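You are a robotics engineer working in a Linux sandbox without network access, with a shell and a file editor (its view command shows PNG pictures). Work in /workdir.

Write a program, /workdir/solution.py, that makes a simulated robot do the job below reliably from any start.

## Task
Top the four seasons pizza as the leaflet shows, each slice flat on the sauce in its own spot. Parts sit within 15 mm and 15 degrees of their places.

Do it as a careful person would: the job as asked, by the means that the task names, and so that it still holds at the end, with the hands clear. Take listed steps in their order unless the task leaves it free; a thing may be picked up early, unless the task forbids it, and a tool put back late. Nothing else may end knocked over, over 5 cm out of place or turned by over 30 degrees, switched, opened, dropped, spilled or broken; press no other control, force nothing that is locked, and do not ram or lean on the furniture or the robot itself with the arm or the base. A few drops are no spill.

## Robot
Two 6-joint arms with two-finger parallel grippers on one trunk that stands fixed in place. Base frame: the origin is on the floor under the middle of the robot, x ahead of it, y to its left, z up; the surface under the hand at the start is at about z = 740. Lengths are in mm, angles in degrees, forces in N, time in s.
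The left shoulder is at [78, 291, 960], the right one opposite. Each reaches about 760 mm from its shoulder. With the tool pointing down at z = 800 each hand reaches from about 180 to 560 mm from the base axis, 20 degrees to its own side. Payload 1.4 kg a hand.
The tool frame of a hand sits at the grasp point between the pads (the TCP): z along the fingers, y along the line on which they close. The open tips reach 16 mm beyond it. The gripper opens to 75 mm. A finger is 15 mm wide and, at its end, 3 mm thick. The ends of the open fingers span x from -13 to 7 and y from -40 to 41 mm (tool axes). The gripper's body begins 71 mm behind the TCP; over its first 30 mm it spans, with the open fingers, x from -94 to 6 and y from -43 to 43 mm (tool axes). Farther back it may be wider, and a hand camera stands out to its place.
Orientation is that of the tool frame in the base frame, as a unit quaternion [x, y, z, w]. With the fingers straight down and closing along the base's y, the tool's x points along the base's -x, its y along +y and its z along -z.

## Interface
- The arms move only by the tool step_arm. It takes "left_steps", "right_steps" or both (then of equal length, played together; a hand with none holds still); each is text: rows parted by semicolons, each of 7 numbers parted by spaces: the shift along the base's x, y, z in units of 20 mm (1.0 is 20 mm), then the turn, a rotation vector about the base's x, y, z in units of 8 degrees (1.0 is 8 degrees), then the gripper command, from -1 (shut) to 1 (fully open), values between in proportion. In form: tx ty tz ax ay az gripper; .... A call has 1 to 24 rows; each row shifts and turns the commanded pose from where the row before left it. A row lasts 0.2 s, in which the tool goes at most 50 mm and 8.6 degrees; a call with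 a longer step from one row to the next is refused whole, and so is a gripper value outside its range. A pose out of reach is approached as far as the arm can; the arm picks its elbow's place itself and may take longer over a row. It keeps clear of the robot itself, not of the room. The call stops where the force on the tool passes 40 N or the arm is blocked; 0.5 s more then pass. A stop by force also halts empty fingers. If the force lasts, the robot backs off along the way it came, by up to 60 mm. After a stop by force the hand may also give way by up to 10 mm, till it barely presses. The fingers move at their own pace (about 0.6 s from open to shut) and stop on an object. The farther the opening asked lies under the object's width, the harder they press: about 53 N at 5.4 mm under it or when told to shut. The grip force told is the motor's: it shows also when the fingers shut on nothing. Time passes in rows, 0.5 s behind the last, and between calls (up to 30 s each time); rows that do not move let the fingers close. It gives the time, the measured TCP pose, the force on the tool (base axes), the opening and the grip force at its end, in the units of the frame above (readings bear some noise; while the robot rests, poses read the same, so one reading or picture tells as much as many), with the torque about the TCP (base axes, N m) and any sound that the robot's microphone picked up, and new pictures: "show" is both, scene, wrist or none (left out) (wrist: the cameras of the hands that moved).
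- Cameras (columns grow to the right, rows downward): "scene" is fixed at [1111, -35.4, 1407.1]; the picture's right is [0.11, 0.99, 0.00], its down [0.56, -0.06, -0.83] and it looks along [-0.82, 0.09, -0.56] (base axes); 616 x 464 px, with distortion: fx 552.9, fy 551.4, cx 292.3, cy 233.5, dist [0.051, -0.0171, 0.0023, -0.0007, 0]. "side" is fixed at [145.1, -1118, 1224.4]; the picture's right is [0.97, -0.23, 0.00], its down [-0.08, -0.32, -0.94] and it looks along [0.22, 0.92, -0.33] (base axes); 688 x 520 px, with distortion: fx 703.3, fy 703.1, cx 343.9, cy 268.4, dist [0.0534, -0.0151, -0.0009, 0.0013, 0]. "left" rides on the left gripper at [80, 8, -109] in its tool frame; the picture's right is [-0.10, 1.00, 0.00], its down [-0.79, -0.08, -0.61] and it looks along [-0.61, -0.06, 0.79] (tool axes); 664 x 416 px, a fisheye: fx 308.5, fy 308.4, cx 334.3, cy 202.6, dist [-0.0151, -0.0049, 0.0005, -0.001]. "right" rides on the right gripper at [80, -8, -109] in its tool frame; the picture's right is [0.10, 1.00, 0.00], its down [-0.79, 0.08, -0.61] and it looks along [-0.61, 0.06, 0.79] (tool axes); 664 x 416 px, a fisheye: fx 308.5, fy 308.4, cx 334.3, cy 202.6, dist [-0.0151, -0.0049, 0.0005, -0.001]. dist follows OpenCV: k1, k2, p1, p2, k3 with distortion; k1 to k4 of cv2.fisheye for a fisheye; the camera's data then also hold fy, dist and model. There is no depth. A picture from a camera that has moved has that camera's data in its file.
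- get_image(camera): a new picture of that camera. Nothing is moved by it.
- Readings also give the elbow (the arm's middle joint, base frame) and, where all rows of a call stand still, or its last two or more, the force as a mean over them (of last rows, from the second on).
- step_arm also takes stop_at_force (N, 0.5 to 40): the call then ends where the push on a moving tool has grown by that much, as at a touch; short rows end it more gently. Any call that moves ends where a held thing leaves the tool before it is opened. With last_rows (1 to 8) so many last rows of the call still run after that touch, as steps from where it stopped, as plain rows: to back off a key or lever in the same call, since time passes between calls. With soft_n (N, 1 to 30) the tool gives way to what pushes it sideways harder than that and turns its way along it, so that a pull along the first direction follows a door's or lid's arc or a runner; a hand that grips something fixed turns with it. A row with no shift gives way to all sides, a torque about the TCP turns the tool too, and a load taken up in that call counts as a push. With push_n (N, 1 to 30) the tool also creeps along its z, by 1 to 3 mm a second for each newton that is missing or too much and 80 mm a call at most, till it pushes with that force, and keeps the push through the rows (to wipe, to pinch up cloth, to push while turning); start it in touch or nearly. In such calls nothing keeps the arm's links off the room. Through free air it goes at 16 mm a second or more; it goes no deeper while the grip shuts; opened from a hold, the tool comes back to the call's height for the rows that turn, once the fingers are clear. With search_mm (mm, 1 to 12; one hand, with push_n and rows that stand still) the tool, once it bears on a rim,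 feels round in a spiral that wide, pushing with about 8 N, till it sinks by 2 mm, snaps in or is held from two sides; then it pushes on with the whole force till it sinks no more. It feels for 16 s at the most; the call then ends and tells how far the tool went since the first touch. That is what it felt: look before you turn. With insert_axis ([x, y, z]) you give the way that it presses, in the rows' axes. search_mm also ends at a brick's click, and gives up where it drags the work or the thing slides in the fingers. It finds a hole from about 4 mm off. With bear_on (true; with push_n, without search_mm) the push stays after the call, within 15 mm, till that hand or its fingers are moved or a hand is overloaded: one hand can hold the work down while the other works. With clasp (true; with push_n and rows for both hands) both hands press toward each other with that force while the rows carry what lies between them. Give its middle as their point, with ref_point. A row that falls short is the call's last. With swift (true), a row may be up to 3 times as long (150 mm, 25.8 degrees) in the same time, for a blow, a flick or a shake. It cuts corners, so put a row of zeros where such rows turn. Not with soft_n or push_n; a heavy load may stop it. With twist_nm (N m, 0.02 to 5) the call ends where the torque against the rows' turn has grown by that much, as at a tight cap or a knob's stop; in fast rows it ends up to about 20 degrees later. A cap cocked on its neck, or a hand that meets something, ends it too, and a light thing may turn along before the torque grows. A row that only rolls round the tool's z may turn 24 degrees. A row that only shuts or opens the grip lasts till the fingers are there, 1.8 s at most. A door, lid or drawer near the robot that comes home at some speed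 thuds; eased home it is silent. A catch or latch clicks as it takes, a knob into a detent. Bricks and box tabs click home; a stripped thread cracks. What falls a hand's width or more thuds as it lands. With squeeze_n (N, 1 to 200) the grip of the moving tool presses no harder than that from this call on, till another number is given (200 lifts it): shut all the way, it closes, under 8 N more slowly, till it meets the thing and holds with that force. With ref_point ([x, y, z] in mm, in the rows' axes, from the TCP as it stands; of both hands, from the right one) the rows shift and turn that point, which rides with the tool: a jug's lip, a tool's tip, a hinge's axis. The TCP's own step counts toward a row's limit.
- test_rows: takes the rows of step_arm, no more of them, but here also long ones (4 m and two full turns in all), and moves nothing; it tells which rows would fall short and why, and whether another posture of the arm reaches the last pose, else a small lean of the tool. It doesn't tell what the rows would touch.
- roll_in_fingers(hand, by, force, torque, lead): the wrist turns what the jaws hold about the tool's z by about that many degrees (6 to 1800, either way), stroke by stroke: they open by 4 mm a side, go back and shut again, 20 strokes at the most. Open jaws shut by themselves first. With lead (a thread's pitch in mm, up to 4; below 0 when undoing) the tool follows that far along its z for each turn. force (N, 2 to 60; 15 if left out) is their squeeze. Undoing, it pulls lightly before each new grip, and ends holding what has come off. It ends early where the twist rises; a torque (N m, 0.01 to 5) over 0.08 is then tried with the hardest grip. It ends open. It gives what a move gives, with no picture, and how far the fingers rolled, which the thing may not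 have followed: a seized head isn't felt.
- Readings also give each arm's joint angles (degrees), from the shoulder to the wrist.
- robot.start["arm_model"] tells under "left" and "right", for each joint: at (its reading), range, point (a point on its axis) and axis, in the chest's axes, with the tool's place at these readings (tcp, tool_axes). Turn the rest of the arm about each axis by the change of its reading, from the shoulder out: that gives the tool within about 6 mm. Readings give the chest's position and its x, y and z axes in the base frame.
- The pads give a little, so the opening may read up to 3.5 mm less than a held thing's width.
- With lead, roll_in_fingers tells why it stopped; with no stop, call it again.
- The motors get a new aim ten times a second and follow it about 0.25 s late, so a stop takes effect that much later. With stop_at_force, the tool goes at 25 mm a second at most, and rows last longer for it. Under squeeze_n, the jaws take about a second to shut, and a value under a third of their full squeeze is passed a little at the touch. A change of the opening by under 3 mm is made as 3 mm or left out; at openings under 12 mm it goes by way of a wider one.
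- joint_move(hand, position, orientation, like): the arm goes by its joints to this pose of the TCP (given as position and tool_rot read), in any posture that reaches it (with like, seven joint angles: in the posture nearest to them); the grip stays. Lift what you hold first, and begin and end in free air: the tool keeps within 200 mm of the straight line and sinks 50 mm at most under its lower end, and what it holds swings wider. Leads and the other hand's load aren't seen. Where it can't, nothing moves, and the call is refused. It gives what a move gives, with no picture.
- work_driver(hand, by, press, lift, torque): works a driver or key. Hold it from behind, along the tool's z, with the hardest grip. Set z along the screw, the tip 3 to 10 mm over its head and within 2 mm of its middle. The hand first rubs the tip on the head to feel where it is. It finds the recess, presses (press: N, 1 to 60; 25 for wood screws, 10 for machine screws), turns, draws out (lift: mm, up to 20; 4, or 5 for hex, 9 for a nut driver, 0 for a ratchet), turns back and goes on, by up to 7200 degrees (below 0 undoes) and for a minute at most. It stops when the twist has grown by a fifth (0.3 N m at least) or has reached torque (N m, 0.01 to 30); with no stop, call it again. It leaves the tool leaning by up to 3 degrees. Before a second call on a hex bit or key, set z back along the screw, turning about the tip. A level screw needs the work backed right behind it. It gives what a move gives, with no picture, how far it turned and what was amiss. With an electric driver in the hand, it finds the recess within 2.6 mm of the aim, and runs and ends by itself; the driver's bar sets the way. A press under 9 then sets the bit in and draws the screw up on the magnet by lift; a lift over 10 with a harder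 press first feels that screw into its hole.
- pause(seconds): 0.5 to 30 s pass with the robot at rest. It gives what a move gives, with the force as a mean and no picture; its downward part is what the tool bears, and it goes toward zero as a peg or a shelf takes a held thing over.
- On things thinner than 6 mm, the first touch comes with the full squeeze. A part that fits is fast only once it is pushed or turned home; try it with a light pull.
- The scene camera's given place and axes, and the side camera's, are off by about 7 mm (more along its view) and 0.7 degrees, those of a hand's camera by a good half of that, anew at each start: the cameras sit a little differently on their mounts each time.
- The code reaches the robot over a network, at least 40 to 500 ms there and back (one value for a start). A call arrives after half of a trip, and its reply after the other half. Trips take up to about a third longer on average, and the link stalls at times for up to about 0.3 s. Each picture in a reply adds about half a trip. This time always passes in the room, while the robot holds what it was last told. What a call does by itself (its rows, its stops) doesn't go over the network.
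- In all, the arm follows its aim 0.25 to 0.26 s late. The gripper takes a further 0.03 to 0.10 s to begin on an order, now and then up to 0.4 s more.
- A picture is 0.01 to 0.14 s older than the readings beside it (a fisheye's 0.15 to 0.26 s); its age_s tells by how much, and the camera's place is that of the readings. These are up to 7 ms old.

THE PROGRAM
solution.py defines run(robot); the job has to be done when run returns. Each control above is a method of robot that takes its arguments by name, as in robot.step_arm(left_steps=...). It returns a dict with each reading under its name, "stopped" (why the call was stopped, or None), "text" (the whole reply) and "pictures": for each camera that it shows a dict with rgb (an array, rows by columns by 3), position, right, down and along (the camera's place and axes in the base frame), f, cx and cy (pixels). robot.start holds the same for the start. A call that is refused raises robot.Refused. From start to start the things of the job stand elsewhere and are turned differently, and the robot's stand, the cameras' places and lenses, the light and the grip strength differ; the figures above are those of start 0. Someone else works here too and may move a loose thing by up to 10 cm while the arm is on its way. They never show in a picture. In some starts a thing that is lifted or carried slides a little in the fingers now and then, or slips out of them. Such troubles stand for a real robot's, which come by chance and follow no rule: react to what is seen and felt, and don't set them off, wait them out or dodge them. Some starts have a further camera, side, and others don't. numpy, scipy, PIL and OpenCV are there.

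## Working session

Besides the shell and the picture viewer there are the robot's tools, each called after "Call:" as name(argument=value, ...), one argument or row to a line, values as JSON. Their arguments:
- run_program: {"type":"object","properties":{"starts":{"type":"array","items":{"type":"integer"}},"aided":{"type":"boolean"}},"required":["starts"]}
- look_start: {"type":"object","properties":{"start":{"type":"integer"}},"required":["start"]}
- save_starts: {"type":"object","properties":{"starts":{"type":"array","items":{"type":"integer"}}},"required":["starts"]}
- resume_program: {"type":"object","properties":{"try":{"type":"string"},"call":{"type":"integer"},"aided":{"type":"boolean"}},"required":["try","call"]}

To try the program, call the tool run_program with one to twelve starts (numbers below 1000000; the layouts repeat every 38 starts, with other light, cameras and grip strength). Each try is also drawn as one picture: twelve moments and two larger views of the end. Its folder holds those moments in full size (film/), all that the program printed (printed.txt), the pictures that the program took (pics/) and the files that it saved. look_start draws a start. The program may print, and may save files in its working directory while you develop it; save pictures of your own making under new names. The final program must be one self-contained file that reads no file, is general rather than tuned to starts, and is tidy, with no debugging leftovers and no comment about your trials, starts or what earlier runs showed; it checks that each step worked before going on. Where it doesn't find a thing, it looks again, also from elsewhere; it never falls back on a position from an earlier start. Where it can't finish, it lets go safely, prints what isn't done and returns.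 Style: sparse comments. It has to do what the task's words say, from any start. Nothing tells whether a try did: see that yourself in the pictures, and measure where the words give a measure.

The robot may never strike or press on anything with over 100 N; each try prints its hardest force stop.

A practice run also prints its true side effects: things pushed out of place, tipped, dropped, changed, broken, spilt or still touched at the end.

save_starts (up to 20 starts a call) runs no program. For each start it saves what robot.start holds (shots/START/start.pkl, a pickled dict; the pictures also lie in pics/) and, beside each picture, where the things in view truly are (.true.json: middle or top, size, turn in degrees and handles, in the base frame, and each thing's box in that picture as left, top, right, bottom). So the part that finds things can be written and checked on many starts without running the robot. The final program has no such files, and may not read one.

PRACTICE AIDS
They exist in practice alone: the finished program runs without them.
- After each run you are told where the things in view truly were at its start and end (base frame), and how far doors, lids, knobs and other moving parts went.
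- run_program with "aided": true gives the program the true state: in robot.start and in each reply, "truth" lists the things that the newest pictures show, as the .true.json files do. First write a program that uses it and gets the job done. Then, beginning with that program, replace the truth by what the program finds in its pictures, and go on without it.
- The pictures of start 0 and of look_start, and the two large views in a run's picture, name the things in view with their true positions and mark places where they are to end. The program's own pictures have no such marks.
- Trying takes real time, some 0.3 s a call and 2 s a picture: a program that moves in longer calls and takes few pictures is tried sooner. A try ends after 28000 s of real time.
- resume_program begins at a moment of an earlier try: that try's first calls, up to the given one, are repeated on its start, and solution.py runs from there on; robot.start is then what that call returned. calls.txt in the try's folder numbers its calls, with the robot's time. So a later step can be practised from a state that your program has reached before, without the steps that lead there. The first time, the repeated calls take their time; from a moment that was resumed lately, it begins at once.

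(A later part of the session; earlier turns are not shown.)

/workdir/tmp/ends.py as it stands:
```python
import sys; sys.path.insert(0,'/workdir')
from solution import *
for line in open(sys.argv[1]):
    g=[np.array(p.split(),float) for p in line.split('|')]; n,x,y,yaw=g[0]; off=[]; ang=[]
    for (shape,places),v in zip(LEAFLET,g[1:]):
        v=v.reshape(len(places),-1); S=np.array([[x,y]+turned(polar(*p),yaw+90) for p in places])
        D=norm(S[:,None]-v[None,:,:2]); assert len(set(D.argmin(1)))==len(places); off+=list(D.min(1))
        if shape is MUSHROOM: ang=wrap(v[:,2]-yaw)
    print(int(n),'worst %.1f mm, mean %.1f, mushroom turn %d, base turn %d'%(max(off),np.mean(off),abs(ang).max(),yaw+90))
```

View /workdir/runs/034_start736438/film.png

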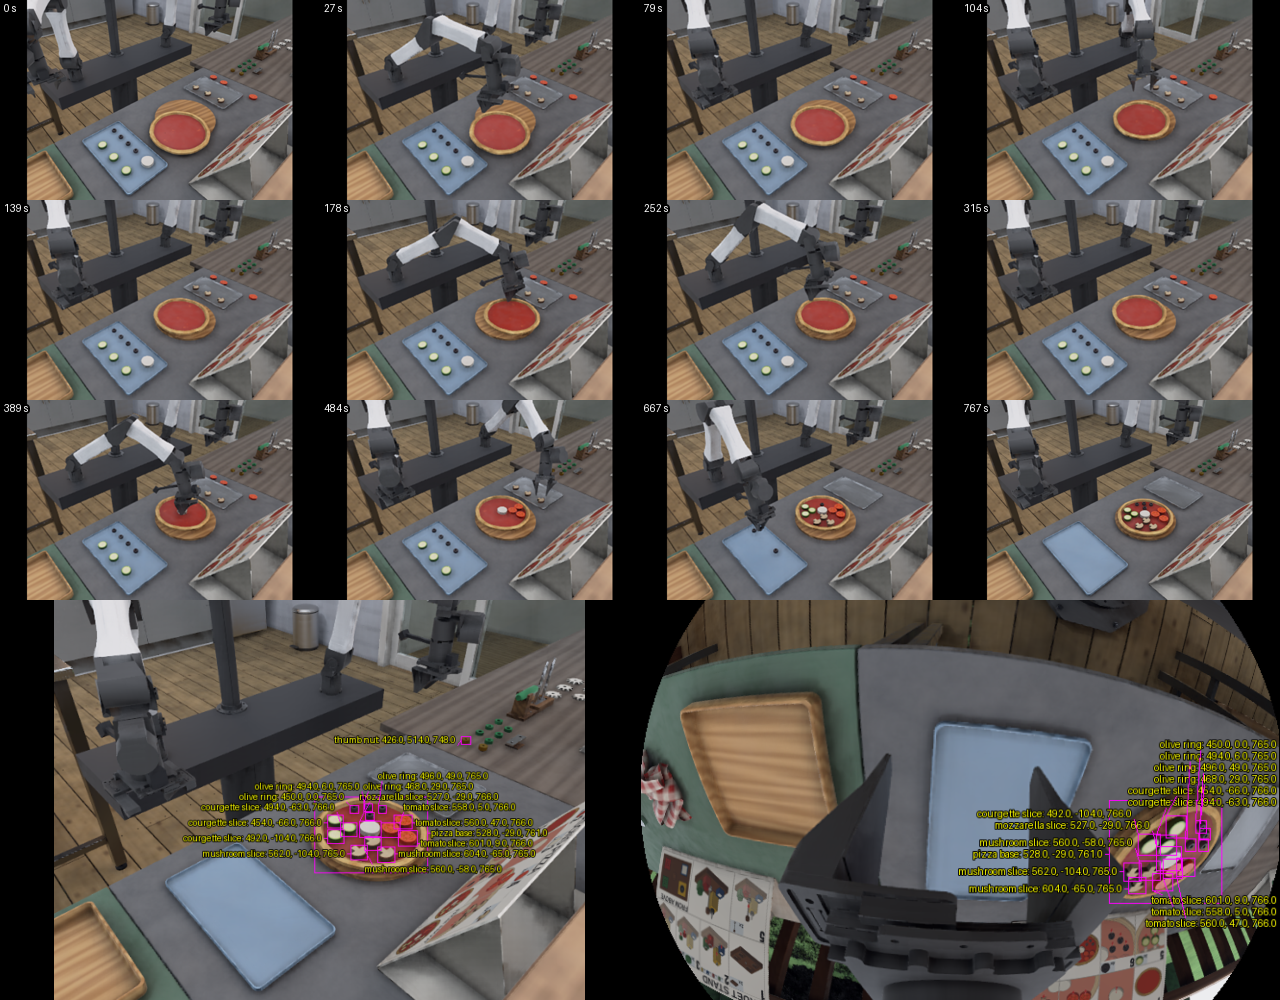

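Call:
run_program(
  starts=[935641,551396,233223,742121,263444,486050,776219,117229,278019,539501,917682,810167],
)

```text
start 935641: the program ran to its end; ended at 544 s after 341 calls; force stops 0; side effects: none; picture: runs/035_start935641/film.png
truly, at the start (base frame, mm): pizza base middle [433.0, -93.0, 761.0], turned -93.0 degrees; mozzarella slice middle [486.0, -305.0, 750.0], turned -88.0 degrees; tomato slice middle [385.0, 255.0, 749.0], turned 122.0 degrees; tomato slice middle [216.0, 369.0, 745.0], turned -131.0 degrees; tomato slice middle [486.0, 295.0, 749.0], turned -106.0 degrees; mushroom slice middle [314.0, 189.0, 749.0], turned -88.0 degrees; mushroom slice middle [394.0, 191.0, 749.0], turned -88.0 degrees; mushroom slice middle [474.0, 193.0, 749.0], turned -88.0 degrees; courgette slice middle [308.0, -391.0, 749.0], turned -88.0 degrees; courgette slice middle [388.0, -388.0, 749.0], turned -88.0 degrees; courgette slice middle [468.0, -386.0, 749.0], turned -88.0 degrees; olive ring middle [266.0, -312.0, 749.0], turned -88.0 degrees; olive ring middle [316.0, -311.0, 749.0], turned -88.0 degrees; olive ring middle [366.0, -309.0, 749.0], turned -88.0 degrees; olive ring middle [416.0, -307.0, 749.0], turned -88.0 degrees; blue topping tray middle [387.0, -348.0, 745.0], turned -88.0 degrees
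truly, at the end (base frame, mm): pizza base middle [397.0, -54.0, 761.0], turned -87.0 degrees; mozzarella slice middle [396.0, -53.0, 766.0], turned -48.0 degrees; tomato slice middle [427.0, -17.0, 766.0], turned 32.0 degrees; tomato slice middle [428.0, 25.0, 766.0], turned 149.0 degrees; tomato slice middle [470.0, -15.0, 766.0], turned -137.0 degrees; mushroom slice middle [475.0, -88.0, 765.0], turned -87.0 degrees; mushroom slice middle [430.0, -81.0, 765.0], turned -87.0 degrees; mushroom slice middle [435.0, -127.0, 765.0], turned -86.0 degrees; courgette slice middle [323.0, -94.0, 766.0], turned -28.0 degrees; courgette slice middle [364.0, -131.0, 766.0], turned -18.0 degrees; courgette slice middle [364.0, -89.0, 766.0], turned -38.0 degrees; olive ring middle [316.0, -27.0, 765.0], turned 22.0 degrees; olive ring middle [336.0, 4.0, 765.0], turned -38.0 degrees; olive ring middle [360.0, -22.0, 765.0], turned 41.0 degrees; olive ring middle [361.0, 23.0, 765.0], turned -38.0 degrees; thumb nut middle [326.0, 514.0, 748.0], turned 180.0 degrees
The pizza is topped.

start 551396: the program ran to its end; ended at 554 s after 349 calls; force stops 0; side effects: none; picture: runs/035_start551396/film.png
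truly, at the start (base frame, mm): pizza base middle [444.0, -146.0, 761.0], turned -106.0 degrees; mozzarella slice middle [543.0, -264.0, 750.0], turned -86.0 degrees; tomato slice middle [252.0, 293.0, 745.0], turned -50.0 degrees; tomato slice middle [598.0, 267.0, 745.0], turned 43.0 degrees; tomato slice middle [439.0, 307.0, 749.0], turned 8.0 degrees; mushroom slice middle [350.0, 201.0, 749.0], turned -90.0 degrees; mushroom slice middle [430.0, 201.0, 749.0], turned -90.0 degrees; mushroom slice middle [510.0, 201.0, 749.0], turned -90.0 degrees; courgette slice middle [369.0, -357.0, 749.0], turned -86.0 degrees; courgette slice middle [449.0, -351.0, 749.0], turned -86.0 degrees; courgette slice middle [528.0, -345.0, 749.0], turned -86.0 degrees; olive ring middle [323.0, -280.0, 749.0], turned -86.0 degrees; olive ring middle [373.0, -276.0, 749.0], turned -86.0 degrees; olive ring middle [423.0, -276.0, 749.0], turned -85.0 degrees; olive ring middle [478.0, -299.0, 749.0], turned -103.0 degrees; bread tray middle [380.0, -685.0, 755.0], turned -90.0 degrees
truly, at the end (base frame, mm): pizza base middle [441.0, -22.0, 761.0], turned -87.0 degrees; mozzarella slice middle [441.0, -22.0, 766.0], turned -56.0 degrees; tomato slice middle [515.0, 18.0, 766.0], turned 30.0 degrees; tomato slice middle [473.0, 13.0, 766.0], turned 54.0 degrees; tomato slice middle [470.0, 57.0, 766.0], turned -172.0 degrees; mushroom slice middle [517.0, -54.0, 765.0], turned -87.0 degrees; mushroom slice middle [480.0, -94.0, 765.0], turned -87.0 degrees; mushroom slice middle [474.0, -49.0, 765.0], turned -85.0 degrees; courgette slice middle [367.0, -63.0, 766.0], turned -36.0 degrees; courgette slice middle [410.0, -57.0, 766.0], turned -46.0 degrees; courgette slice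 middle [407.0, -100.0, 766.0], turned -26.0 degrees; olive ring middle [380.0, 35.0, 765.0], turned -36.0 degrees; olive ring middle [407.0, 55.0, 765.0], turned -119.0 degrees; olive ring middle [406.0, 12.0, 765.0], turned -45.0 degrees; olive ring middle [362.0, 7.0, 765.0], turned -65.0 degrees; thumb nut middle [376.0, 514.0, 748.0], turned 180.0 degrees
The pizza is topped.

start 233223: the program ran to its end; ended at 694 s after 415 calls; force stops 0; side effects: none; picture: runs/035_start233223/film.png
truly, at the start (base frame, mm): pizza base middle [485.0, -146.0, 763.0], turned 105.0 degrees; mozzarella slice middle [638.0, -256.0, 750.0], turned -89.0 degrees; tomato slice middle [420.0, 370.0, 745.0], turned -50.0 degrees; tomato slice middle [501.0, 331.0, 749.0], turned -167.0 degrees; tomato slice middle [552.0, 420.0, 745.0], turned 156.0 degrees; mushroom slice middle [488.0, 247.0, 749.0], turned -92.0 degrees; mushroom slice middle [568.0, 245.0, 749.0], turned -92.0 degrees; mushroom slice middle [648.0, 243.0, 749.0], turned -92.0 degrees; courgette slice middle [459.0, -338.0, 749.0], turned -89.0 degrees; courgette slice middle [538.0, -337.0, 749.0], turned -89.0 degrees; courgette slice middle [618.0, -336.0, 749.0], turned -89.0 degrees; olive ring middle [418.0, -259.0, 749.0], turned -89.0 degrees; olive ring middle [468.0, -258.0, 749.0], turned -90.0 degrees; olive ring middle [568.0, -257.0, 749.0], turned -89.0 degrees; bread tray middle [480.0, -635.0, 755.0], turned -90.0 degrees; thumb nut middle [476.0, 564.0, 748.0], turned 180.0 degrees
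truly, at the end (base frame, mm): pizza base middle [555.0, -4.0, 761.0], turned -94.0 degrees; mozzarella slice middle [553.0, -5.0, 766.0], turned -59.0 degrees; tomato slice middle [630.0, 29.0, 765.0], turned -41.0 degrees; tomato slice middle [588.0, 27.0, 765.0], turned -167.0 degrees; tomato slice middle [591.0, 69.0, 765.0], turned 56.0 degrees; mushroom slice middle [585.0, -80.0, 765.0], turned -92.0 degrees; mushroom slice middle [584.0, -35.0, 765.0], turned -93.0 degrees; mushroom slice middle [626.0, -46.0, 765.0], turned -97.0 degrees; courgette slice middle [519.0, -36.0, 765.0], turned 30.0 degrees; courgette slice middle [513.0, -78.0, 765.0], turned -39.0 degrees; courgette slice middle [478.0, -37.0, 765.0], turned -49.0 degrees; olive ring middle [500.0, 58.0, 765.0], turned -60.0 degrees; olive ring middle [523.0, 32.0, 765.0], turned -103.0 degrees; olive ring middle [529.0, 75.0, 765.0], turned 56.0 degrees; olive ring middle [480.0, 31.0, 765.0], turned -61.0 degrees; thumb nut middle [476.0, 564.0, 748.0], turned 180.0 degrees
The pizza is topped.

start 742121: the program ran to its end; ended at 708 s after 413 calls; force stops 0; side effects: none; picture: runs/035_start742121/film.png
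truly, at the start (base frame, mm): pizza base middle [589.0, 87.0, 761.0], turned 18.0 degrees; mozzarella slice middle [599.0, -218.0, 750.0], turned -87.0 degrees; tomato slice middle [376.0, 305.0, 745.0], turned 8.0 degrees; tomato slice middle [533.0, 415.0, 745.0], turned 77.0 degrees; tomato slice middle [698.0, 348.0, 745.0], turned -137.0 degrees; mushroom slice middle [450.0, 251.0, 749.0], turned -90.0 degrees; mushroom slice middle [530.0, 251.0, 749.0], turned -90.0 degrees; mushroom slice middle [610.0, 251.0, 749.0], turned -90.0 degrees; courgette slice middle [424.0, -309.0, 749.0], turned -87.0 degrees; courgette slice middle [504.0, -304.0, 749.0], turned -87.0 degrees; courgette slice middle [584.0, -299.0, 749.0], turned -87.0 degrees; olive ring middle [380.0, -231.0, 749.0], turned -87.0 degrees; olive ring middle [430.0, -228.0, 749.0], turned -87.0 degrees; olive ring middle [480.0, -225.0, 749.0], turned -87.0 degrees; olive ring middle [530.0, -222.0, 749.0], turned -87.0 degrees; thumb nut middle [476.0, 564.0, 748.0], turned 180.0 degrees
truly, at the end (base frame, mm): pizza base middle [552.0, 3.0, 761.0], turned -89.0 degrees; mozzarella slice middle [548.0, 2.0, 766.0], turned -65.0 degrees; tomato slice middle [585.0, 35.0, 766.0], turned 0.0 degrees; tomato slice middle [625.0, 40.0, 766.0], turned 38.0 degrees; tomato slice middle [584.0, 80.0, 766.0], turned 134.0 degrees; mushroom slice middle [627.0, -31.0, 765.0], turned -88.0 degrees; mushroom slice middle [583.0, -25.0, 765.0], turned -88.0 degrees; mushroom slice middle [588.0, -71.0, 765.0], turned -89.0 degrees; courgette slice middle [475.0, -37.0, 766.0], turned -45.0 degrees; courgette slice middle [514.0, -74.0, 766.0], turned -35.0 degrees; courgette slice middle [518.0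, -32.0, 766.0], turned -55.0 degrees; olive ring middle [492.0, 61.0, 765.0], turned -56.0 degrees; olive ring middle [471.0, 32.0, 765.0], turned -49.0 degrees; olive ring middle [518.0, 81.0, 765.0], turned -56.0 degrees; olive ring middle [516.0, 38.0, 765.0], turned -55.0 degrees; thumb nut middle [476.0, 564.0, 748.0], turned 180.0 degrees
The pizza is topped.

start 263444: the program ran to its end; ended at 856 s after 468 calls; force stops 0; side effects: none; picture: runs/035_start263444/film.png
truly, at the start (base frame, mm): pizza base middle [481.0, 76.0, 761.0], turned 115.0 degrees; mozzarella slice middle [657.0, -286.0, 750.0], turned -100.0 degrees; tomato slice middle [699.0, 291.0, 745.0], turned 172.0 degrees; tomato slice middle [403.0, 416.0, 745.0], turned 46.0 degrees; tomato slice middle [622.0, 306.0, 749.0], turned -20.0 degrees; mushroom slice middle [440.0, 243.0, 749.0], turned -89.0 degrees; mushroom slice middle [520.0, 245.0, 749.0], turned -89.0 degrees; mushroom slice middle [600.0, 247.0, 749.0], turned -89.0 degrees; courgette slice middle [466.0, -333.0, 749.0], turned -100.0 degrees; courgette slice middle [544.0, -347.0, 749.0], turned -100.0 degrees; courgette slice middle [623.0, -361.0, 749.0], turned -100.0 degrees; olive ring middle [441.0, -247.0, 749.0], turned -100.0 degrees; olive ring middle [490.0, -256.0, 749.0], turned -100.0 degrees; olive ring middle [539.0, -265.0, 749.0], turned -100.0 degrees; olive ring middle [588.0, -274.0, 749.0], turned -100.0 degrees; thumb nut middle [476.0, 564.0, 748.0], turned 180.0 degrees
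truly, at the end (base frame, mm): pizza base middle [573.0, -10.0, 761.0], turned -92.0 degrees; mozzarella slice middle [572.0, -10.0, 766.0], turned -70.0 degrees; tomato slice middle [614.0, 65.0, 766.0], turned -138.0 degrees; tomato slice middle [647.0, 22.0, 766.0], turned 36.0 degrees; tomato slice middle [606.0, 22.0, 766.0], turned 10.0 degrees; mushroom slice middle [643.0, -49.0, 765.0], turned -90.0 degrees; mushroom slice middle [602.0, -41.0, 765.0], turned -90.0 degrees; mushroom slice middle [605.0, -85.0, 765.0], turned -90.0 degrees; courgette slice middle [537.0, -41.0, 766.0], turned -61.0 degrees; courgette slice middle [532.0, -82.0, 766.0], turned -41.0 degrees; courgette slice middle [495.0, -44.0, 766.0], turned -51.0 degrees; olive ring middle [541.0, 25.0, 765.0], turned -80.0 degrees; olive ring middle [545.0, 70.0, 765.0], turned -72.0 degrees; olive ring middle [516.0, 51.0, 765.0], turned -62.0 degrees; olive ring middle [498.0, 23.0, 765.0], turned -61.0 degrees; thumb nut middle [476.0, 564.0, 748.0], turned 180.0 degrees
The pizza is topped.

start 486050: the program ran to its end; ended at 882 s after 516 calls; force stops 0; side effects: none; picture: runs/035_start486050/film.png
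truly, at the start (base frame, mm): pizza base middle [539.0, -82.0, 761.0], turned -113.0 degrees; mozzarella slice middle [614.0, -344.0, 750.0], turned -89.0 degrees; tomato slice middle [368.0, 256.0, 745.0], turned 53.0 degrees; tomato slice middle [451.0, 238.0, 749.0], turned -158.0 degrees; tomato slice middle [502.0, 311.0, 745.0], turned 64.0 degrees; mushroom slice middle [450.0, 151.0, 749.0], turned -90.0 degrees; mushroom slice middle [530.0, 151.0, 749.0], turned -90.0 degrees; mushroom slice middle [610.0, 151.0, 749.0], turned -90.0 degrees; courgette slice middle [435.0, -426.0, 749.0], turned -89.0 degrees; courgette slice middle [515.0, -425.0, 749.0], turned -89.0 degrees; courgette slice middle [595.0, -424.0, 749.0], turned -89.0 degrees; olive ring middle [394.0, -346.0, 749.0], turned -89.0 degrees; olive ring middle [444.0, -346.0, 749.0], turned -89.0 degrees; olive ring middle [494.0, -345.0, 749.0], turned -89.0 degrees; olive ring middle [544.0, -345.0, 749.0], turned -89.0 degrees; steel topping tray middle [530.0, 191.0, 745.0], turned -90.0 degrees
truly, at the end (base frame, mm): pizza base middle [597.0, -64.0, 761.0], turned -89.0 degrees; mozzarella slice middle [595.0, -63.0, 766.0], turned -60.0 degrees; tomato slice middle [670.0, -28.0, 765.0], turned 63.0 degrees; tomato slice middle [627.0, -30.0, 765.0], turned -138.0 degrees; tomato slice middle [628.0, 13.0, 765.0], turned 64.0 degrees; mushroom slice middle [633.0, -138.0, 765.0], turned -89.0 degrees; mushroom slice middle [676.0, -100.0, 765.0], turned -92.0 degrees; mushroom slice middle [628.0, -92.0, 765.0], turned -85.0 degrees; courgette slice middle [559.0, -139.0, 765.0], turned -20.0 degrees; courgette slice middle [564.0, -96.0, 765.0], turned -40.0 degrees;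 courgette slice middle [523.0, -103.0, 765.0], turned -50.0 degrees; olive ring middle [523.0, -35.0, 765.0], turned -39.0 degrees; olive ring middle [566.0, 13.0, 765.0], turned -39.0 degrees; olive ring middle [565.0, -31.0, 765.0], turned 40.0 degrees; olive ring middle [541.0, -9.0, 765.0], turned -39.0 degrees; thumb nut middle [476.0, 464.0, 748.0], turned 180.0 degrees
The pizza is topped.

start 776219: the program ran to its end; ended at 525 s after 331 calls; force stops 0; side effects: none; picture: runs/035_start776219/film.png
truly, at the start (base frame, mm): pizza base middle [587.0, 99.0, 761.0], turned -72.0 degrees; mozzarella slice middle [602.0, -183.0, 750.0], turned -92.0 degrees; tomato slice middle [544.0, 468.0, 745.0], turned 52.0 degrees; tomato slice middle [429.0, 466.0, 745.0], turned -14.0 degrees; tomato slice middle [357.0, 354.0, 745.0], turned -87.0 degrees; mushroom slice middle [450.0, 301.0, 749.0], turned -90.0 degrees; mushroom slice middle [530.0, 301.0, 749.0], turned -90.0 degrees; mushroom slice middle [610.0, 301.0, 749.0], turned -90.0 degrees; courgette slice middle [420.0, -257.0, 749.0], turned -92.0 degrees; courgette slice middle [500.0, -260.0, 749.0], turned -92.0 degrees; courgette slice middle [580.0, -262.0, 749.0], turned -92.0 degrees; olive ring middle [382.0, -176.0, 749.0], turned -92.0 degrees; olive ring middle [432.0, -178.0, 749.0], turned -92.0 degrees; olive ring middle [482.0, -179.0, 749.0], turned -92.0 degrees; olive ring middle [532.0, -181.0, 749.0], turned -92.0 degrees; bread tray middle [480.0, -585.0, 755.0], turned -90.0 degrees
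truly, at the end (base frame, mm): pizza base middle [610.0, 48.0, 761.0], turned -87.0 degrees; mozzarella slice middle [607.0, 46.0, 766.0], turned -62.0 degrees; tomato slice middle [636.0, 80.0, 766.0], turned 12.0 degrees; tomato slice middle [641.0, 125.0, 766.0], turned -24.0 degrees; tomato slice middle [682.0, 87.0, 766.0], turned -97.0 degrees; mushroom slice middle [685.0, 16.0, 765.0], turned -86.0 degrees; mushroom slice middle [648.0, -24.0, 765.0], turned -87.0 degrees; mushroom slice middle [641.0, 21.0, 765.0], turned -83.0 degrees; courgette slice middle [537.0, 7.0, 766.0], turned -62.0 degrees; courgette slice middle [577.0, -30.0, 766.0], turned -42.0 degrees; courgette slice middle [578.0, 13.0, 766.0], turned -62.0 degrees; olive ring middle [550.0, 103.0, 765.0], turned -52.0 degrees; olive ring middle [576.0, 123.0, 765.0], turned -62.0 degrees; olive ring middle [576.0, 79.0, 765.0], turned -91.0 degrees; olive ring middle [532.0, 74.0, 765.0], turned -67.0 degrees; bread tray middle [480.0, -585.0, 755.0], turned -90.0 degrees
The pizza is topped.

start 117229: the program ran to its end; ended at 664 s after 412 calls; force stops 0; side effects: none; picture: runs/035_start117229/film.png
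truly, at the start (base frame, mm): pizza base middle [334.0, -20.0, 761.0], turned 66.0 degrees; mozzarella slice middle [501.0, -207.0, 750.0], turned -82.0 degrees; tomato slice middle [374.0, 360.0, 749.0], turned -89.0 degrees; tomato slice middle [226.0, 332.0, 745.0], turned -70.0 degrees; tomato slice middle [301.0, 371.0, 749.0], turned 5.0 degrees; mushroom slice middle [300.0, 301.0, 749.0], turned -90.0 degrees; mushroom slice middle [380.0, 301.0, 749.0], turned -90.0 degrees; mushroom slice middle [460.0, 301.0, 749.0], turned -90.0 degrees; courgette slice middle [333.0, -310.0, 749.0], turned -82.0 degrees; courgette slice middle [413.0, -299.0, 749.0], turned -82.0 degrees; courgette slice middle [492.0, -289.0, 749.0], turned -82.0 degrees; olive ring middle [283.0, -235.0, 749.0], turned -82.0 degrees; olive ring middle [333.0, -229.0, 749.0], turned -82.0 degrees; olive ring middle [382.0, -222.0, 749.0], turned -82.0 degrees; olive ring middle [432.0, -216.0, 749.0], turned -82.0 degrees; round pizza board middle [357.0, 60.0, 746.0], turned -78.0 degrees
truly, at the end (base frame, mm): pizza base middle [355.0, 69.0, 761.0], turned -88.0 degrees; mozzarella slice middle [354.0, 67.0, 766.0], turned -43.0 degrees; tomato slice middle [383.0, 102.0, 765.0], turned -89.0 degrees; tomato slice middle [387.0, 145.0, 765.0], turned -180.0 degrees; tomato slice middle [427.0, 108.0, 765.0], turned -5.0 degrees; mushroom slice middle [432.0, 34.0, 765.0], turned -87.0 degrees; mushroom slice middle [388.0, 41.0, 765.0], turned -87.0 degrees; mushroom slice middle [393.0, -4.0, 765.0], turned -88.0 degrees; courgette slice middle [282.0, 29.0, 765.0], turned -42.0 degrees; courgette slice middle [321.0, -8.0, 765.0], turned -32.0 degrees; courgette slice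 middle [324.0, 34.0, 765.0], turned -32.0 degrees; olive ring middle [294.0, 126.0, 765.0], turned -120.0 degrees; olive ring middle [320.0, 145.0, 765.0], turned -33.0 degrees; olive ring middle [319.0, 102.0, 765.0], turned -115.0 degrees; olive ring middle [276.0, 98.0, 765.0], turned -33.0 degrees; steel topping tray middle [381.0, 342.0, 745.0], turned -90.0 degrees
The pizza is topped.

start 278019: the program ran to its end; ended at 690 s after 398 calls; force stops 0; side effects: none; picture: runs/035_start278019/film.png
truly, at the start (base frame, mm): pizza base middle [583.0, -45.0, 761.0], turned -52.0 degrees; mozzarella slice middle [661.0, -221.0, 750.0], turned -94.0 degrees; tomato slice middle [365.0, 372.0, 745.0], turned -1.0 degrees; tomato slice middle [365.0, 457.0, 745.0], turned -165.0 degrees; tomato slice middle [710.0, 398.0, 745.0], turned -139.0 degrees; mushroom slice middle [450.0, 301.0, 749.0], turned -90.0 degrees; mushroom slice middle [530.0, 301.0, 749.0], turned -90.0 degrees; mushroom slice middle [610.0, 301.0, 749.0], turned -90.0 degrees; courgette slice middle [476.0, -288.0, 749.0], turned -94.0 degrees; courgette slice middle [556.0, -294.0, 749.0], turned -94.0 degrees; courgette slice middle [635.0, -299.0, 749.0], turned -94.0 degrees; olive ring middle [441.0, -206.0, 749.0], turned -94.0 degrees; olive ring middle [491.0, -209.0, 749.0], turned -94.0 degrees; olive ring middle [541.0, -213.0, 749.0], turned -94.0 degrees; olive ring middle [591.0, -216.0, 749.0], turned -94.0 degrees; bread tray middle [480.0, -585.0, 755.0], turned -90.0 degrees
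truly, at the end (base frame, mm): pizza base middle [608.0, 24.0, 761.0], turned -92.0 degrees; mozzarella slice middle [607.0, 24.0, 766.0], turned -64.0 degrees; tomato slice middle [638.0, 59.0, 765.0], turned -1.0 degrees; tomato slice middle [646.0, 100.0, 765.0], turned -155.0 degrees; tomato slice middle [682.0, 57.0, 765.0], turned -139.0 degrees; mushroom slice middle [681.0, -14.0, 765.0], turned -92.0 degrees; mushroom slice middle [638.0, -50.0, 765.0], turned -92.0 degrees; mushroom slice middle [636.0, -5.0, 765.0], turned -90.0 degrees; courgette slice middle [533.0, -9.0, 765.0], turned -56.0 degrees; courgette slice middle [573.0, -6.0, 765.0], turned -55.0 degrees; courgette slice middle [567.0, -49.0, 765.0], turned -45.0 degrees; olive ring middle [554.0, 85.0, 765.0], turned -65.0 degrees; olive ring middle [575.0, 59.0, 765.0], turned -141.0 degrees; olive ring middle [581.0, 102.0, 765.0], turned -65.0 degrees; olive ring middle [533.0, 59.0, 765.0], turned -65.0 degrees; steel topping tray middle [530.0, 341.0, 745.0], turned -90.0 degrees
The pizza is topped.

start 539501: the program ran to its end; ended at 564 s after 360 calls; force stops 0; side effects: none; picture: runs/035_start539501/film.png
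truly, at the start (base frame, mm): pizza base middle [362.0, 175.0, 762.0], turned 1.0 degrees; mozzarella slice middle [541.0, -205.0, 750.0], turned -82.0 degrees; tomato slice middle [352.0, 406.0, 749.0], turned 44.0 degrees; tomato slice middle [448.0, 466.0, 745.0], turned -95.0 degrees; tomato slice middle [261.0, 403.0, 745.0], turned -84.0 degrees; mushroom slice middle [350.0, 301.0, 749.0], turned -90.0 degrees; mushroom slice middle [430.0, 301.0, 749.0], turned -90.0 degrees; mushroom slice middle [510.0, 301.0, 749.0], turned -90.0 degrees; courgette slice middle [373.0, -308.0, 749.0], turned -82.0 degrees; courgette slice middle [453.0, -297.0, 749.0], turned -82.0 degrees; courgette slice middle [532.0, -287.0, 749.0], turned -82.0 degrees; olive ring middle [323.0, -234.0, 749.0], turned -82.0 degrees; olive ring middle [373.0, -227.0, 749.0], turned -82.0 degrees; olive ring middle [422.0, -221.0, 749.0], turned -82.0 degrees; olive ring middle [472.0, -214.0, 749.0], turned -82.0 degrees; bread tray middle [380.0, -585.0, 755.0], turned -90.0 degrees
truly, at the end (base frame, mm): pizza base middle [446.0, 49.0, 761.0], turned -90.0 degrees; mozzarella slice middle [444.0, 49.0, 766.0], turned -52.0 degrees; tomato slice middle [477.0, 81.0, 765.0], turned -35.0 degrees; tomato slice middle [482.0, 124.0, 765.0], turned -115.0 degrees; tomato slice middle [521.0, 87.0, 765.0], turned 136.0 degrees; mushroom slice middle [476.0, 20.0, 765.0], turned -90.0 degrees; mushroom slice middle [518.0, 15.0, 765.0], turned -90.0 degrees; mushroom slice middle [480.0, -26.0, 765.0], turned -88.0 degrees; courgette slice middle [410.0, -27.0, 765.0], turned -32.0 degrees; courgette slice middle [413.0, 15.0, 765.0], turned -42.0 degrees; courgette slice middle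 [370.0, 11.0, 765.0], turned -42.0 degrees; olive ring middle [367.0, 80.0, 765.0], turned -130.0 degrees; olive ring middle [388.0, 108.0, 765.0], turned -42.0 degrees; olive ring middle [415.0, 128.0, 765.0], turned -129.0 degrees; olive ring middle [411.0, 84.0, 765.0], turned -42.0 degrees; steel topping tray middle [430.0, 341.0, 745.0], turned -90.0 degrees
The pizza is topped.

start 917682: the program ran to its end; ended at 558 s after 351 calls; force stops 0; side effects: none; picture: runs/035_start917682/film.png
truly, at the start (base frame, mm): pizza base middle [484.0, 170.0, 762.0], turned -106.0 degrees; mozzarella slice middle [663.0, -176.0, 750.0], turned -87.0 degrees; tomato slice middle [686.0, 432.0, 745.0], turned -46.0 degrees; tomato slice middle [499.0, 404.0, 749.0], turned -69.0 degrees; tomato slice middle [402.0, 372.0, 749.0], turned 9.0 degrees; mushroom slice middle [407.0, 299.0, 749.0], turned -89.0 degrees; mushroom slice middle [487.0, 301.0, 750.0], turned -89.0 degrees; mushroom slice middle [567.0, 304.0, 749.0], turned -89.0 degrees; courgette slice middle [488.0, -265.0, 749.0], turned -87.0 degrees; courgette slice middle [568.0, -261.0, 749.0], turned -87.0 degrees; courgette slice middle [648.0, -257.0, 749.0], turned -87.0 degrees; olive ring middle [444.0, -188.0, 749.0], turned -87.0 degrees; olive ring middle [494.0, -185.0, 749.0], turned -87.0 degrees; olive ring middle [544.0, -182.0, 749.0], turned -87.0 degrees; olive ring middle [594.0, -179.0, 749.0], turned -87.0 degrees; steel topping tray middle [487.0, 341.0, 745.0], turned -89.0 degrees
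truly, at the end (base frame, mm): pizza base middle [514.0, 58.0, 761.0], turned -89.0 degrees; mozzarella slice middle [511.0, 58.0, 766.0], turned -58.0 degrees; tomato slice middle [588.0, 94.0, 765.0], turned -46.0 degrees; tomato slice middle [549.0, 137.0, 765.0], turned -99.0 degrees; tomato slice middle [546.0, 92.0, 765.0], turned -1.0 degrees; mushroom slice middle [586.0, 24.0, 765.0], turned -88.0 degrees; mushroom slice middle [550.0, -14.0, 765.0], turned -87.0 degrees; mushroom slice middle [543.0, 29.0, 765.0], turned -87.0 degrees; courgette slice middle [481.0, 25.0, 765.0], turned -47.0 degrees; courgette slice middle [479.0, -18.0, 765.0], turned -37.0 degrees; courgette slice middle [440.0, 19.0, 765.0], turned -47.0 degrees; olive ring middle [455.0, 116.0, 765.0], turned -60.0 degrees; olive ring middle [478.0, 93.0, 765.0], turned -140.0 degrees; olive ring middle [482.0, 136.0, 765.0], turned -47.0 degrees; olive ring middle [436.0, 89.0, 765.0], turned -47.0 degrees; steel topping tray middle [487.0, 341.0, 745.0], turned -89.0 degrees
The pizza is topped.

start 810167: the program ran to its end; ended at 586 s after 387 calls; force stops 0; side effects: none; picture: runs/035_start810167/film.png
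truly, at the start (base frame, mm): pizza base middle [476.0, -33.0, 761.0], turned -67.0 degrees; mozzarella slice middle [556.0, -320.0, 750.0], turned -95.0 degrees; tomato slice middle [600.0, 343.0, 745.0], turned -17.0 degrees; tomato slice middle [482.0, 307.0, 749.0], turned 96.0 degrees; tomato slice middle [593.0, 253.0, 745.0], turned -22.0 degrees; mushroom slice middle [350.0, 201.0, 749.0], turned -90.0 degrees; mushroom slice middle [430.0, 201.0, 749.0], turned -90.0 degrees; mushroom slice middle [510.0, 201.0, 749.0], turned -90.0 degrees; courgette slice middle [370.0, -385.0, 749.0], turned -95.0 degrees; courgette slice middle [450.0, -391.0, 749.0], turned -95.0 degrees; courgette slice middle [529.0, -398.0, 749.0], turned -95.0 degrees; olive ring middle [336.0, -302.0, 749.0], turned -95.0 degrees; olive ring middle [386.0, -306.0, 749.0], turned -95.0 degrees; olive ring middle [436.0, -310.0, 749.0], turned -95.0 degrees; olive ring middle [486.0, -314.0, 749.0], turned -95.0 degrees; thumb nut middle [376.0, 514.0, 748.0], turned 180.0 degrees
truly, at the end (base frame, mm): pizza base middle [492.0, -63.0, 761.0], turned -89.0 degrees; mozzarella slice middle [491.0, -64.0, 766.0], turned -64.0 degrees; tomato slice middle [567.0, -25.0, 766.0], turned -17.0 degrees; tomato slice middle [526.0, 14.0, 766.0], turned -84.0 degrees; tomato slice middle [522.0, -31.0, 766.0], turned -1.0 degrees; mushroom slice middle [568.0, -98.0, 765.0], turned -86.0 degrees; mushroom slice middle [528.0, -135.0, 765.0], turned -88.0 degrees; mushroom slice middle [523.0, -92.0, 765.0], turned -86.0 degrees; courgette slice middle [416.0, -103.0, 766.0], turned -44.0 degrees; courgette slice middle [456.0, -138.0, 766.0], turned -33.0 degrees; courgette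 slice middle [457.0, -96.0, 766.0], turned -53.0 degrees; olive ring middle [433.0, -4.0, 765.0], turned -54.0 degrees; olive ring middle [460.0, 14.0, 765.0], turned -54.0 degrees; olive ring middle [456.0, -28.0, 765.0], turned -136.0 degrees; olive ring middle [414.0, -32.0, 765.0], turned -44.0 degrees; thumb nut middle [376.0, 514.0, 748.0], turned 180.0 degrees
The pizza is topped.
```

```bash
cd /workdir; cat > tmp/ends035.txt <<'E'
935641 397 -54 -87 | 396 -53 | 427 -17 428 25 470 -15 | 475 -88 -87 430 -81 -87 435 -127 -86 | 323 -94 364 -131 364 -89 | 316 -27 336 4 360 -22 361 23
551396 441 -22 -87 | 441 -22 | 515 18 473 13 470 57 | 517 -54 -87 480 -94 -87 474 -49 -85 | 367 -63 410 -57 407 -100 | 380 35 407 55 406 12 362 7
233223 555 -4 -94 | 553 -5 | 630 29 588 27 591 69 | 585 -80 -92 584 -35 -93 626 -46 -97 | 519 -36 513 -78 478 -37 | 500 58 523 32 529 75 480 31
742121 552 3 -89 | 548 2 | 585 35 625 40 584 80 | 627 -31 -88 583 -25 -88 588 -71 -89 | 475 -37 514 -74 518 -32 | 492 61 471 32 518 81 516 38
263444 573 -10 -92 | 572 -10 | 614 65 647 22 606 22 | 643 -49 -90 602 -41 -90 605 -85 -90 | 537 -41 532 -82 495 -44 | 541 25 545 70 516 51 498 23
486050 597 -64 -89 | 595 -63 | 670 -28 627 -30 628 13 | 633 -138 -89 676 -100 -92 628 -92 -85 | 559 -139 564 -96 523 -103 | 523 -35 566 13 565 -31 541 -9
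776219 610 48 -87 | 607 46 | 636 80 641 125 682 87 | 685 16 -86 648 -24 -87 641 21 -83 | 537 7 577 -30 578 13 | 550 103 576 123 576 79 532 74
117229 355 69 -88 | 354 67 | 383 102 387 145 427 108 | 432 34 -87 388 41 -87 393 -4 -88 | 282 29 321 -8 324 34 | 294 126 320 145 319 102 276 98
278019 608 24 -92 | 607 24 | 638 59 646 100 682 57 | 681 -14 -92 638 -50 -92 636 -5 -90 | 533 -9 573 -6 567 -49 | 554 85 575 59 581 102 533 59
539501 446 49 -90 | 444 49 | 477 81 482 124 521 87 | 476 20 -90 518 15 -90 480 -26 -88 | 410 -27 413 15 370 11 | 367 80 388 108 415 128 411 84
917682 514 58 -89 | 511 58 | 588 94 549 137 546 92 | 586 24 -88 550 -14 -87 543 29 -87 | 481 25 479 -18 440 19 | 455 116 478 93 482 136 436 89
810167 492 -63 -89 | 491 -64 | 567 -25 526 14 522 -31 | 568 -98 -86 528 -135 -88 523 -92 -86 | 416 -103 456 -138 457 -96 | 433 -4 460 14 456 -28 414 -32
E
python3 tmp/ends.py tmp/ends035.txt; md5sum solution.py runs/035_start486050/solution.py; cat runs/03[45]_*/printed.txt | sort | uniq -c
```

```text
935641 worst 4.9 mm, mean 1.8, mushroom turn 1, base turn 3
551396 worst 4.9 mm, mean 1.7, mushroom turn 2, base turn 3
233223 worst 5.8 mm, mean 2.2, mushroom turn 3, base turn -4
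742121 worst 5.2 mm, mean 2.3, mushroom turn 1, base turn 1
263444 worst 4.0 mm, mean 1.9, mushroom turn 2, base turn -2
486050 worst 5.6 mm, mean 3.2, mushroom turn 4, base turn 1
776219 worst 6.7 mm, mean 2.4, mushroom turn 4, base turn 3
117229 worst 4.7 mm, mean 1.8, mushroom turn 1, base turn 2
278019 worst 6.2 mm, mean 2.6, mushroom turn 2, base turn -2
539501 worst 4.9 mm, mean 1.6, mushroom turn 2, base turn 0
917682 worst 5.2 mm, mean 1.9, mushroom turn 2, base turn 1
810167 worst 4.2 mm, mean 1.9, mushroom turn 3, base turn 1
379b13825cdea190d0a47e21d7dbd09e  solution.py
379b13825cdea190d0a47e21d7dbd09e  runs/035_start486050/solution.py
     24 The pizza is topped.
```

View /workdir/runs/035_start486050/film.png

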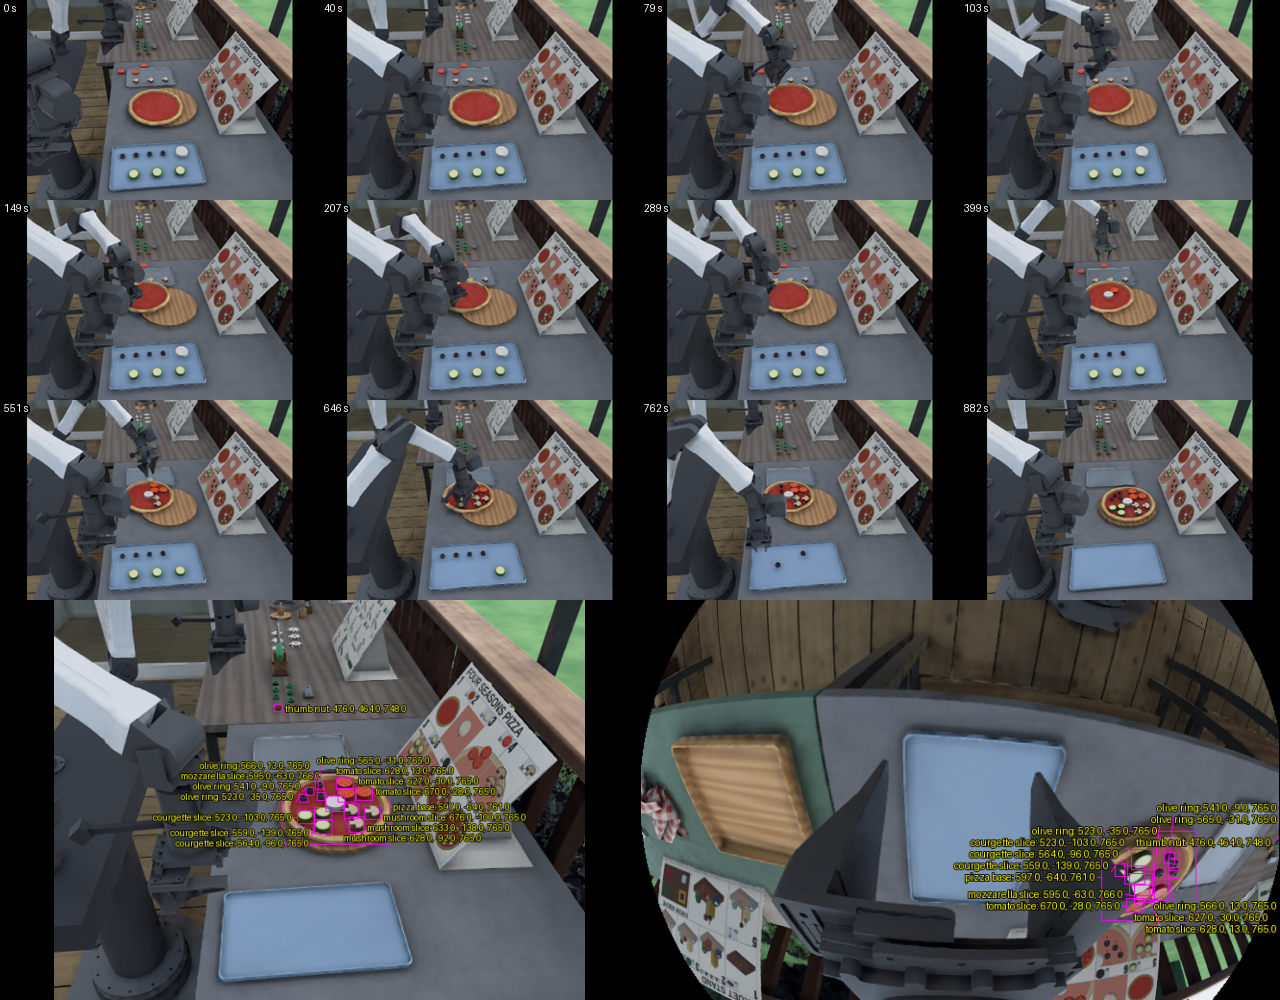

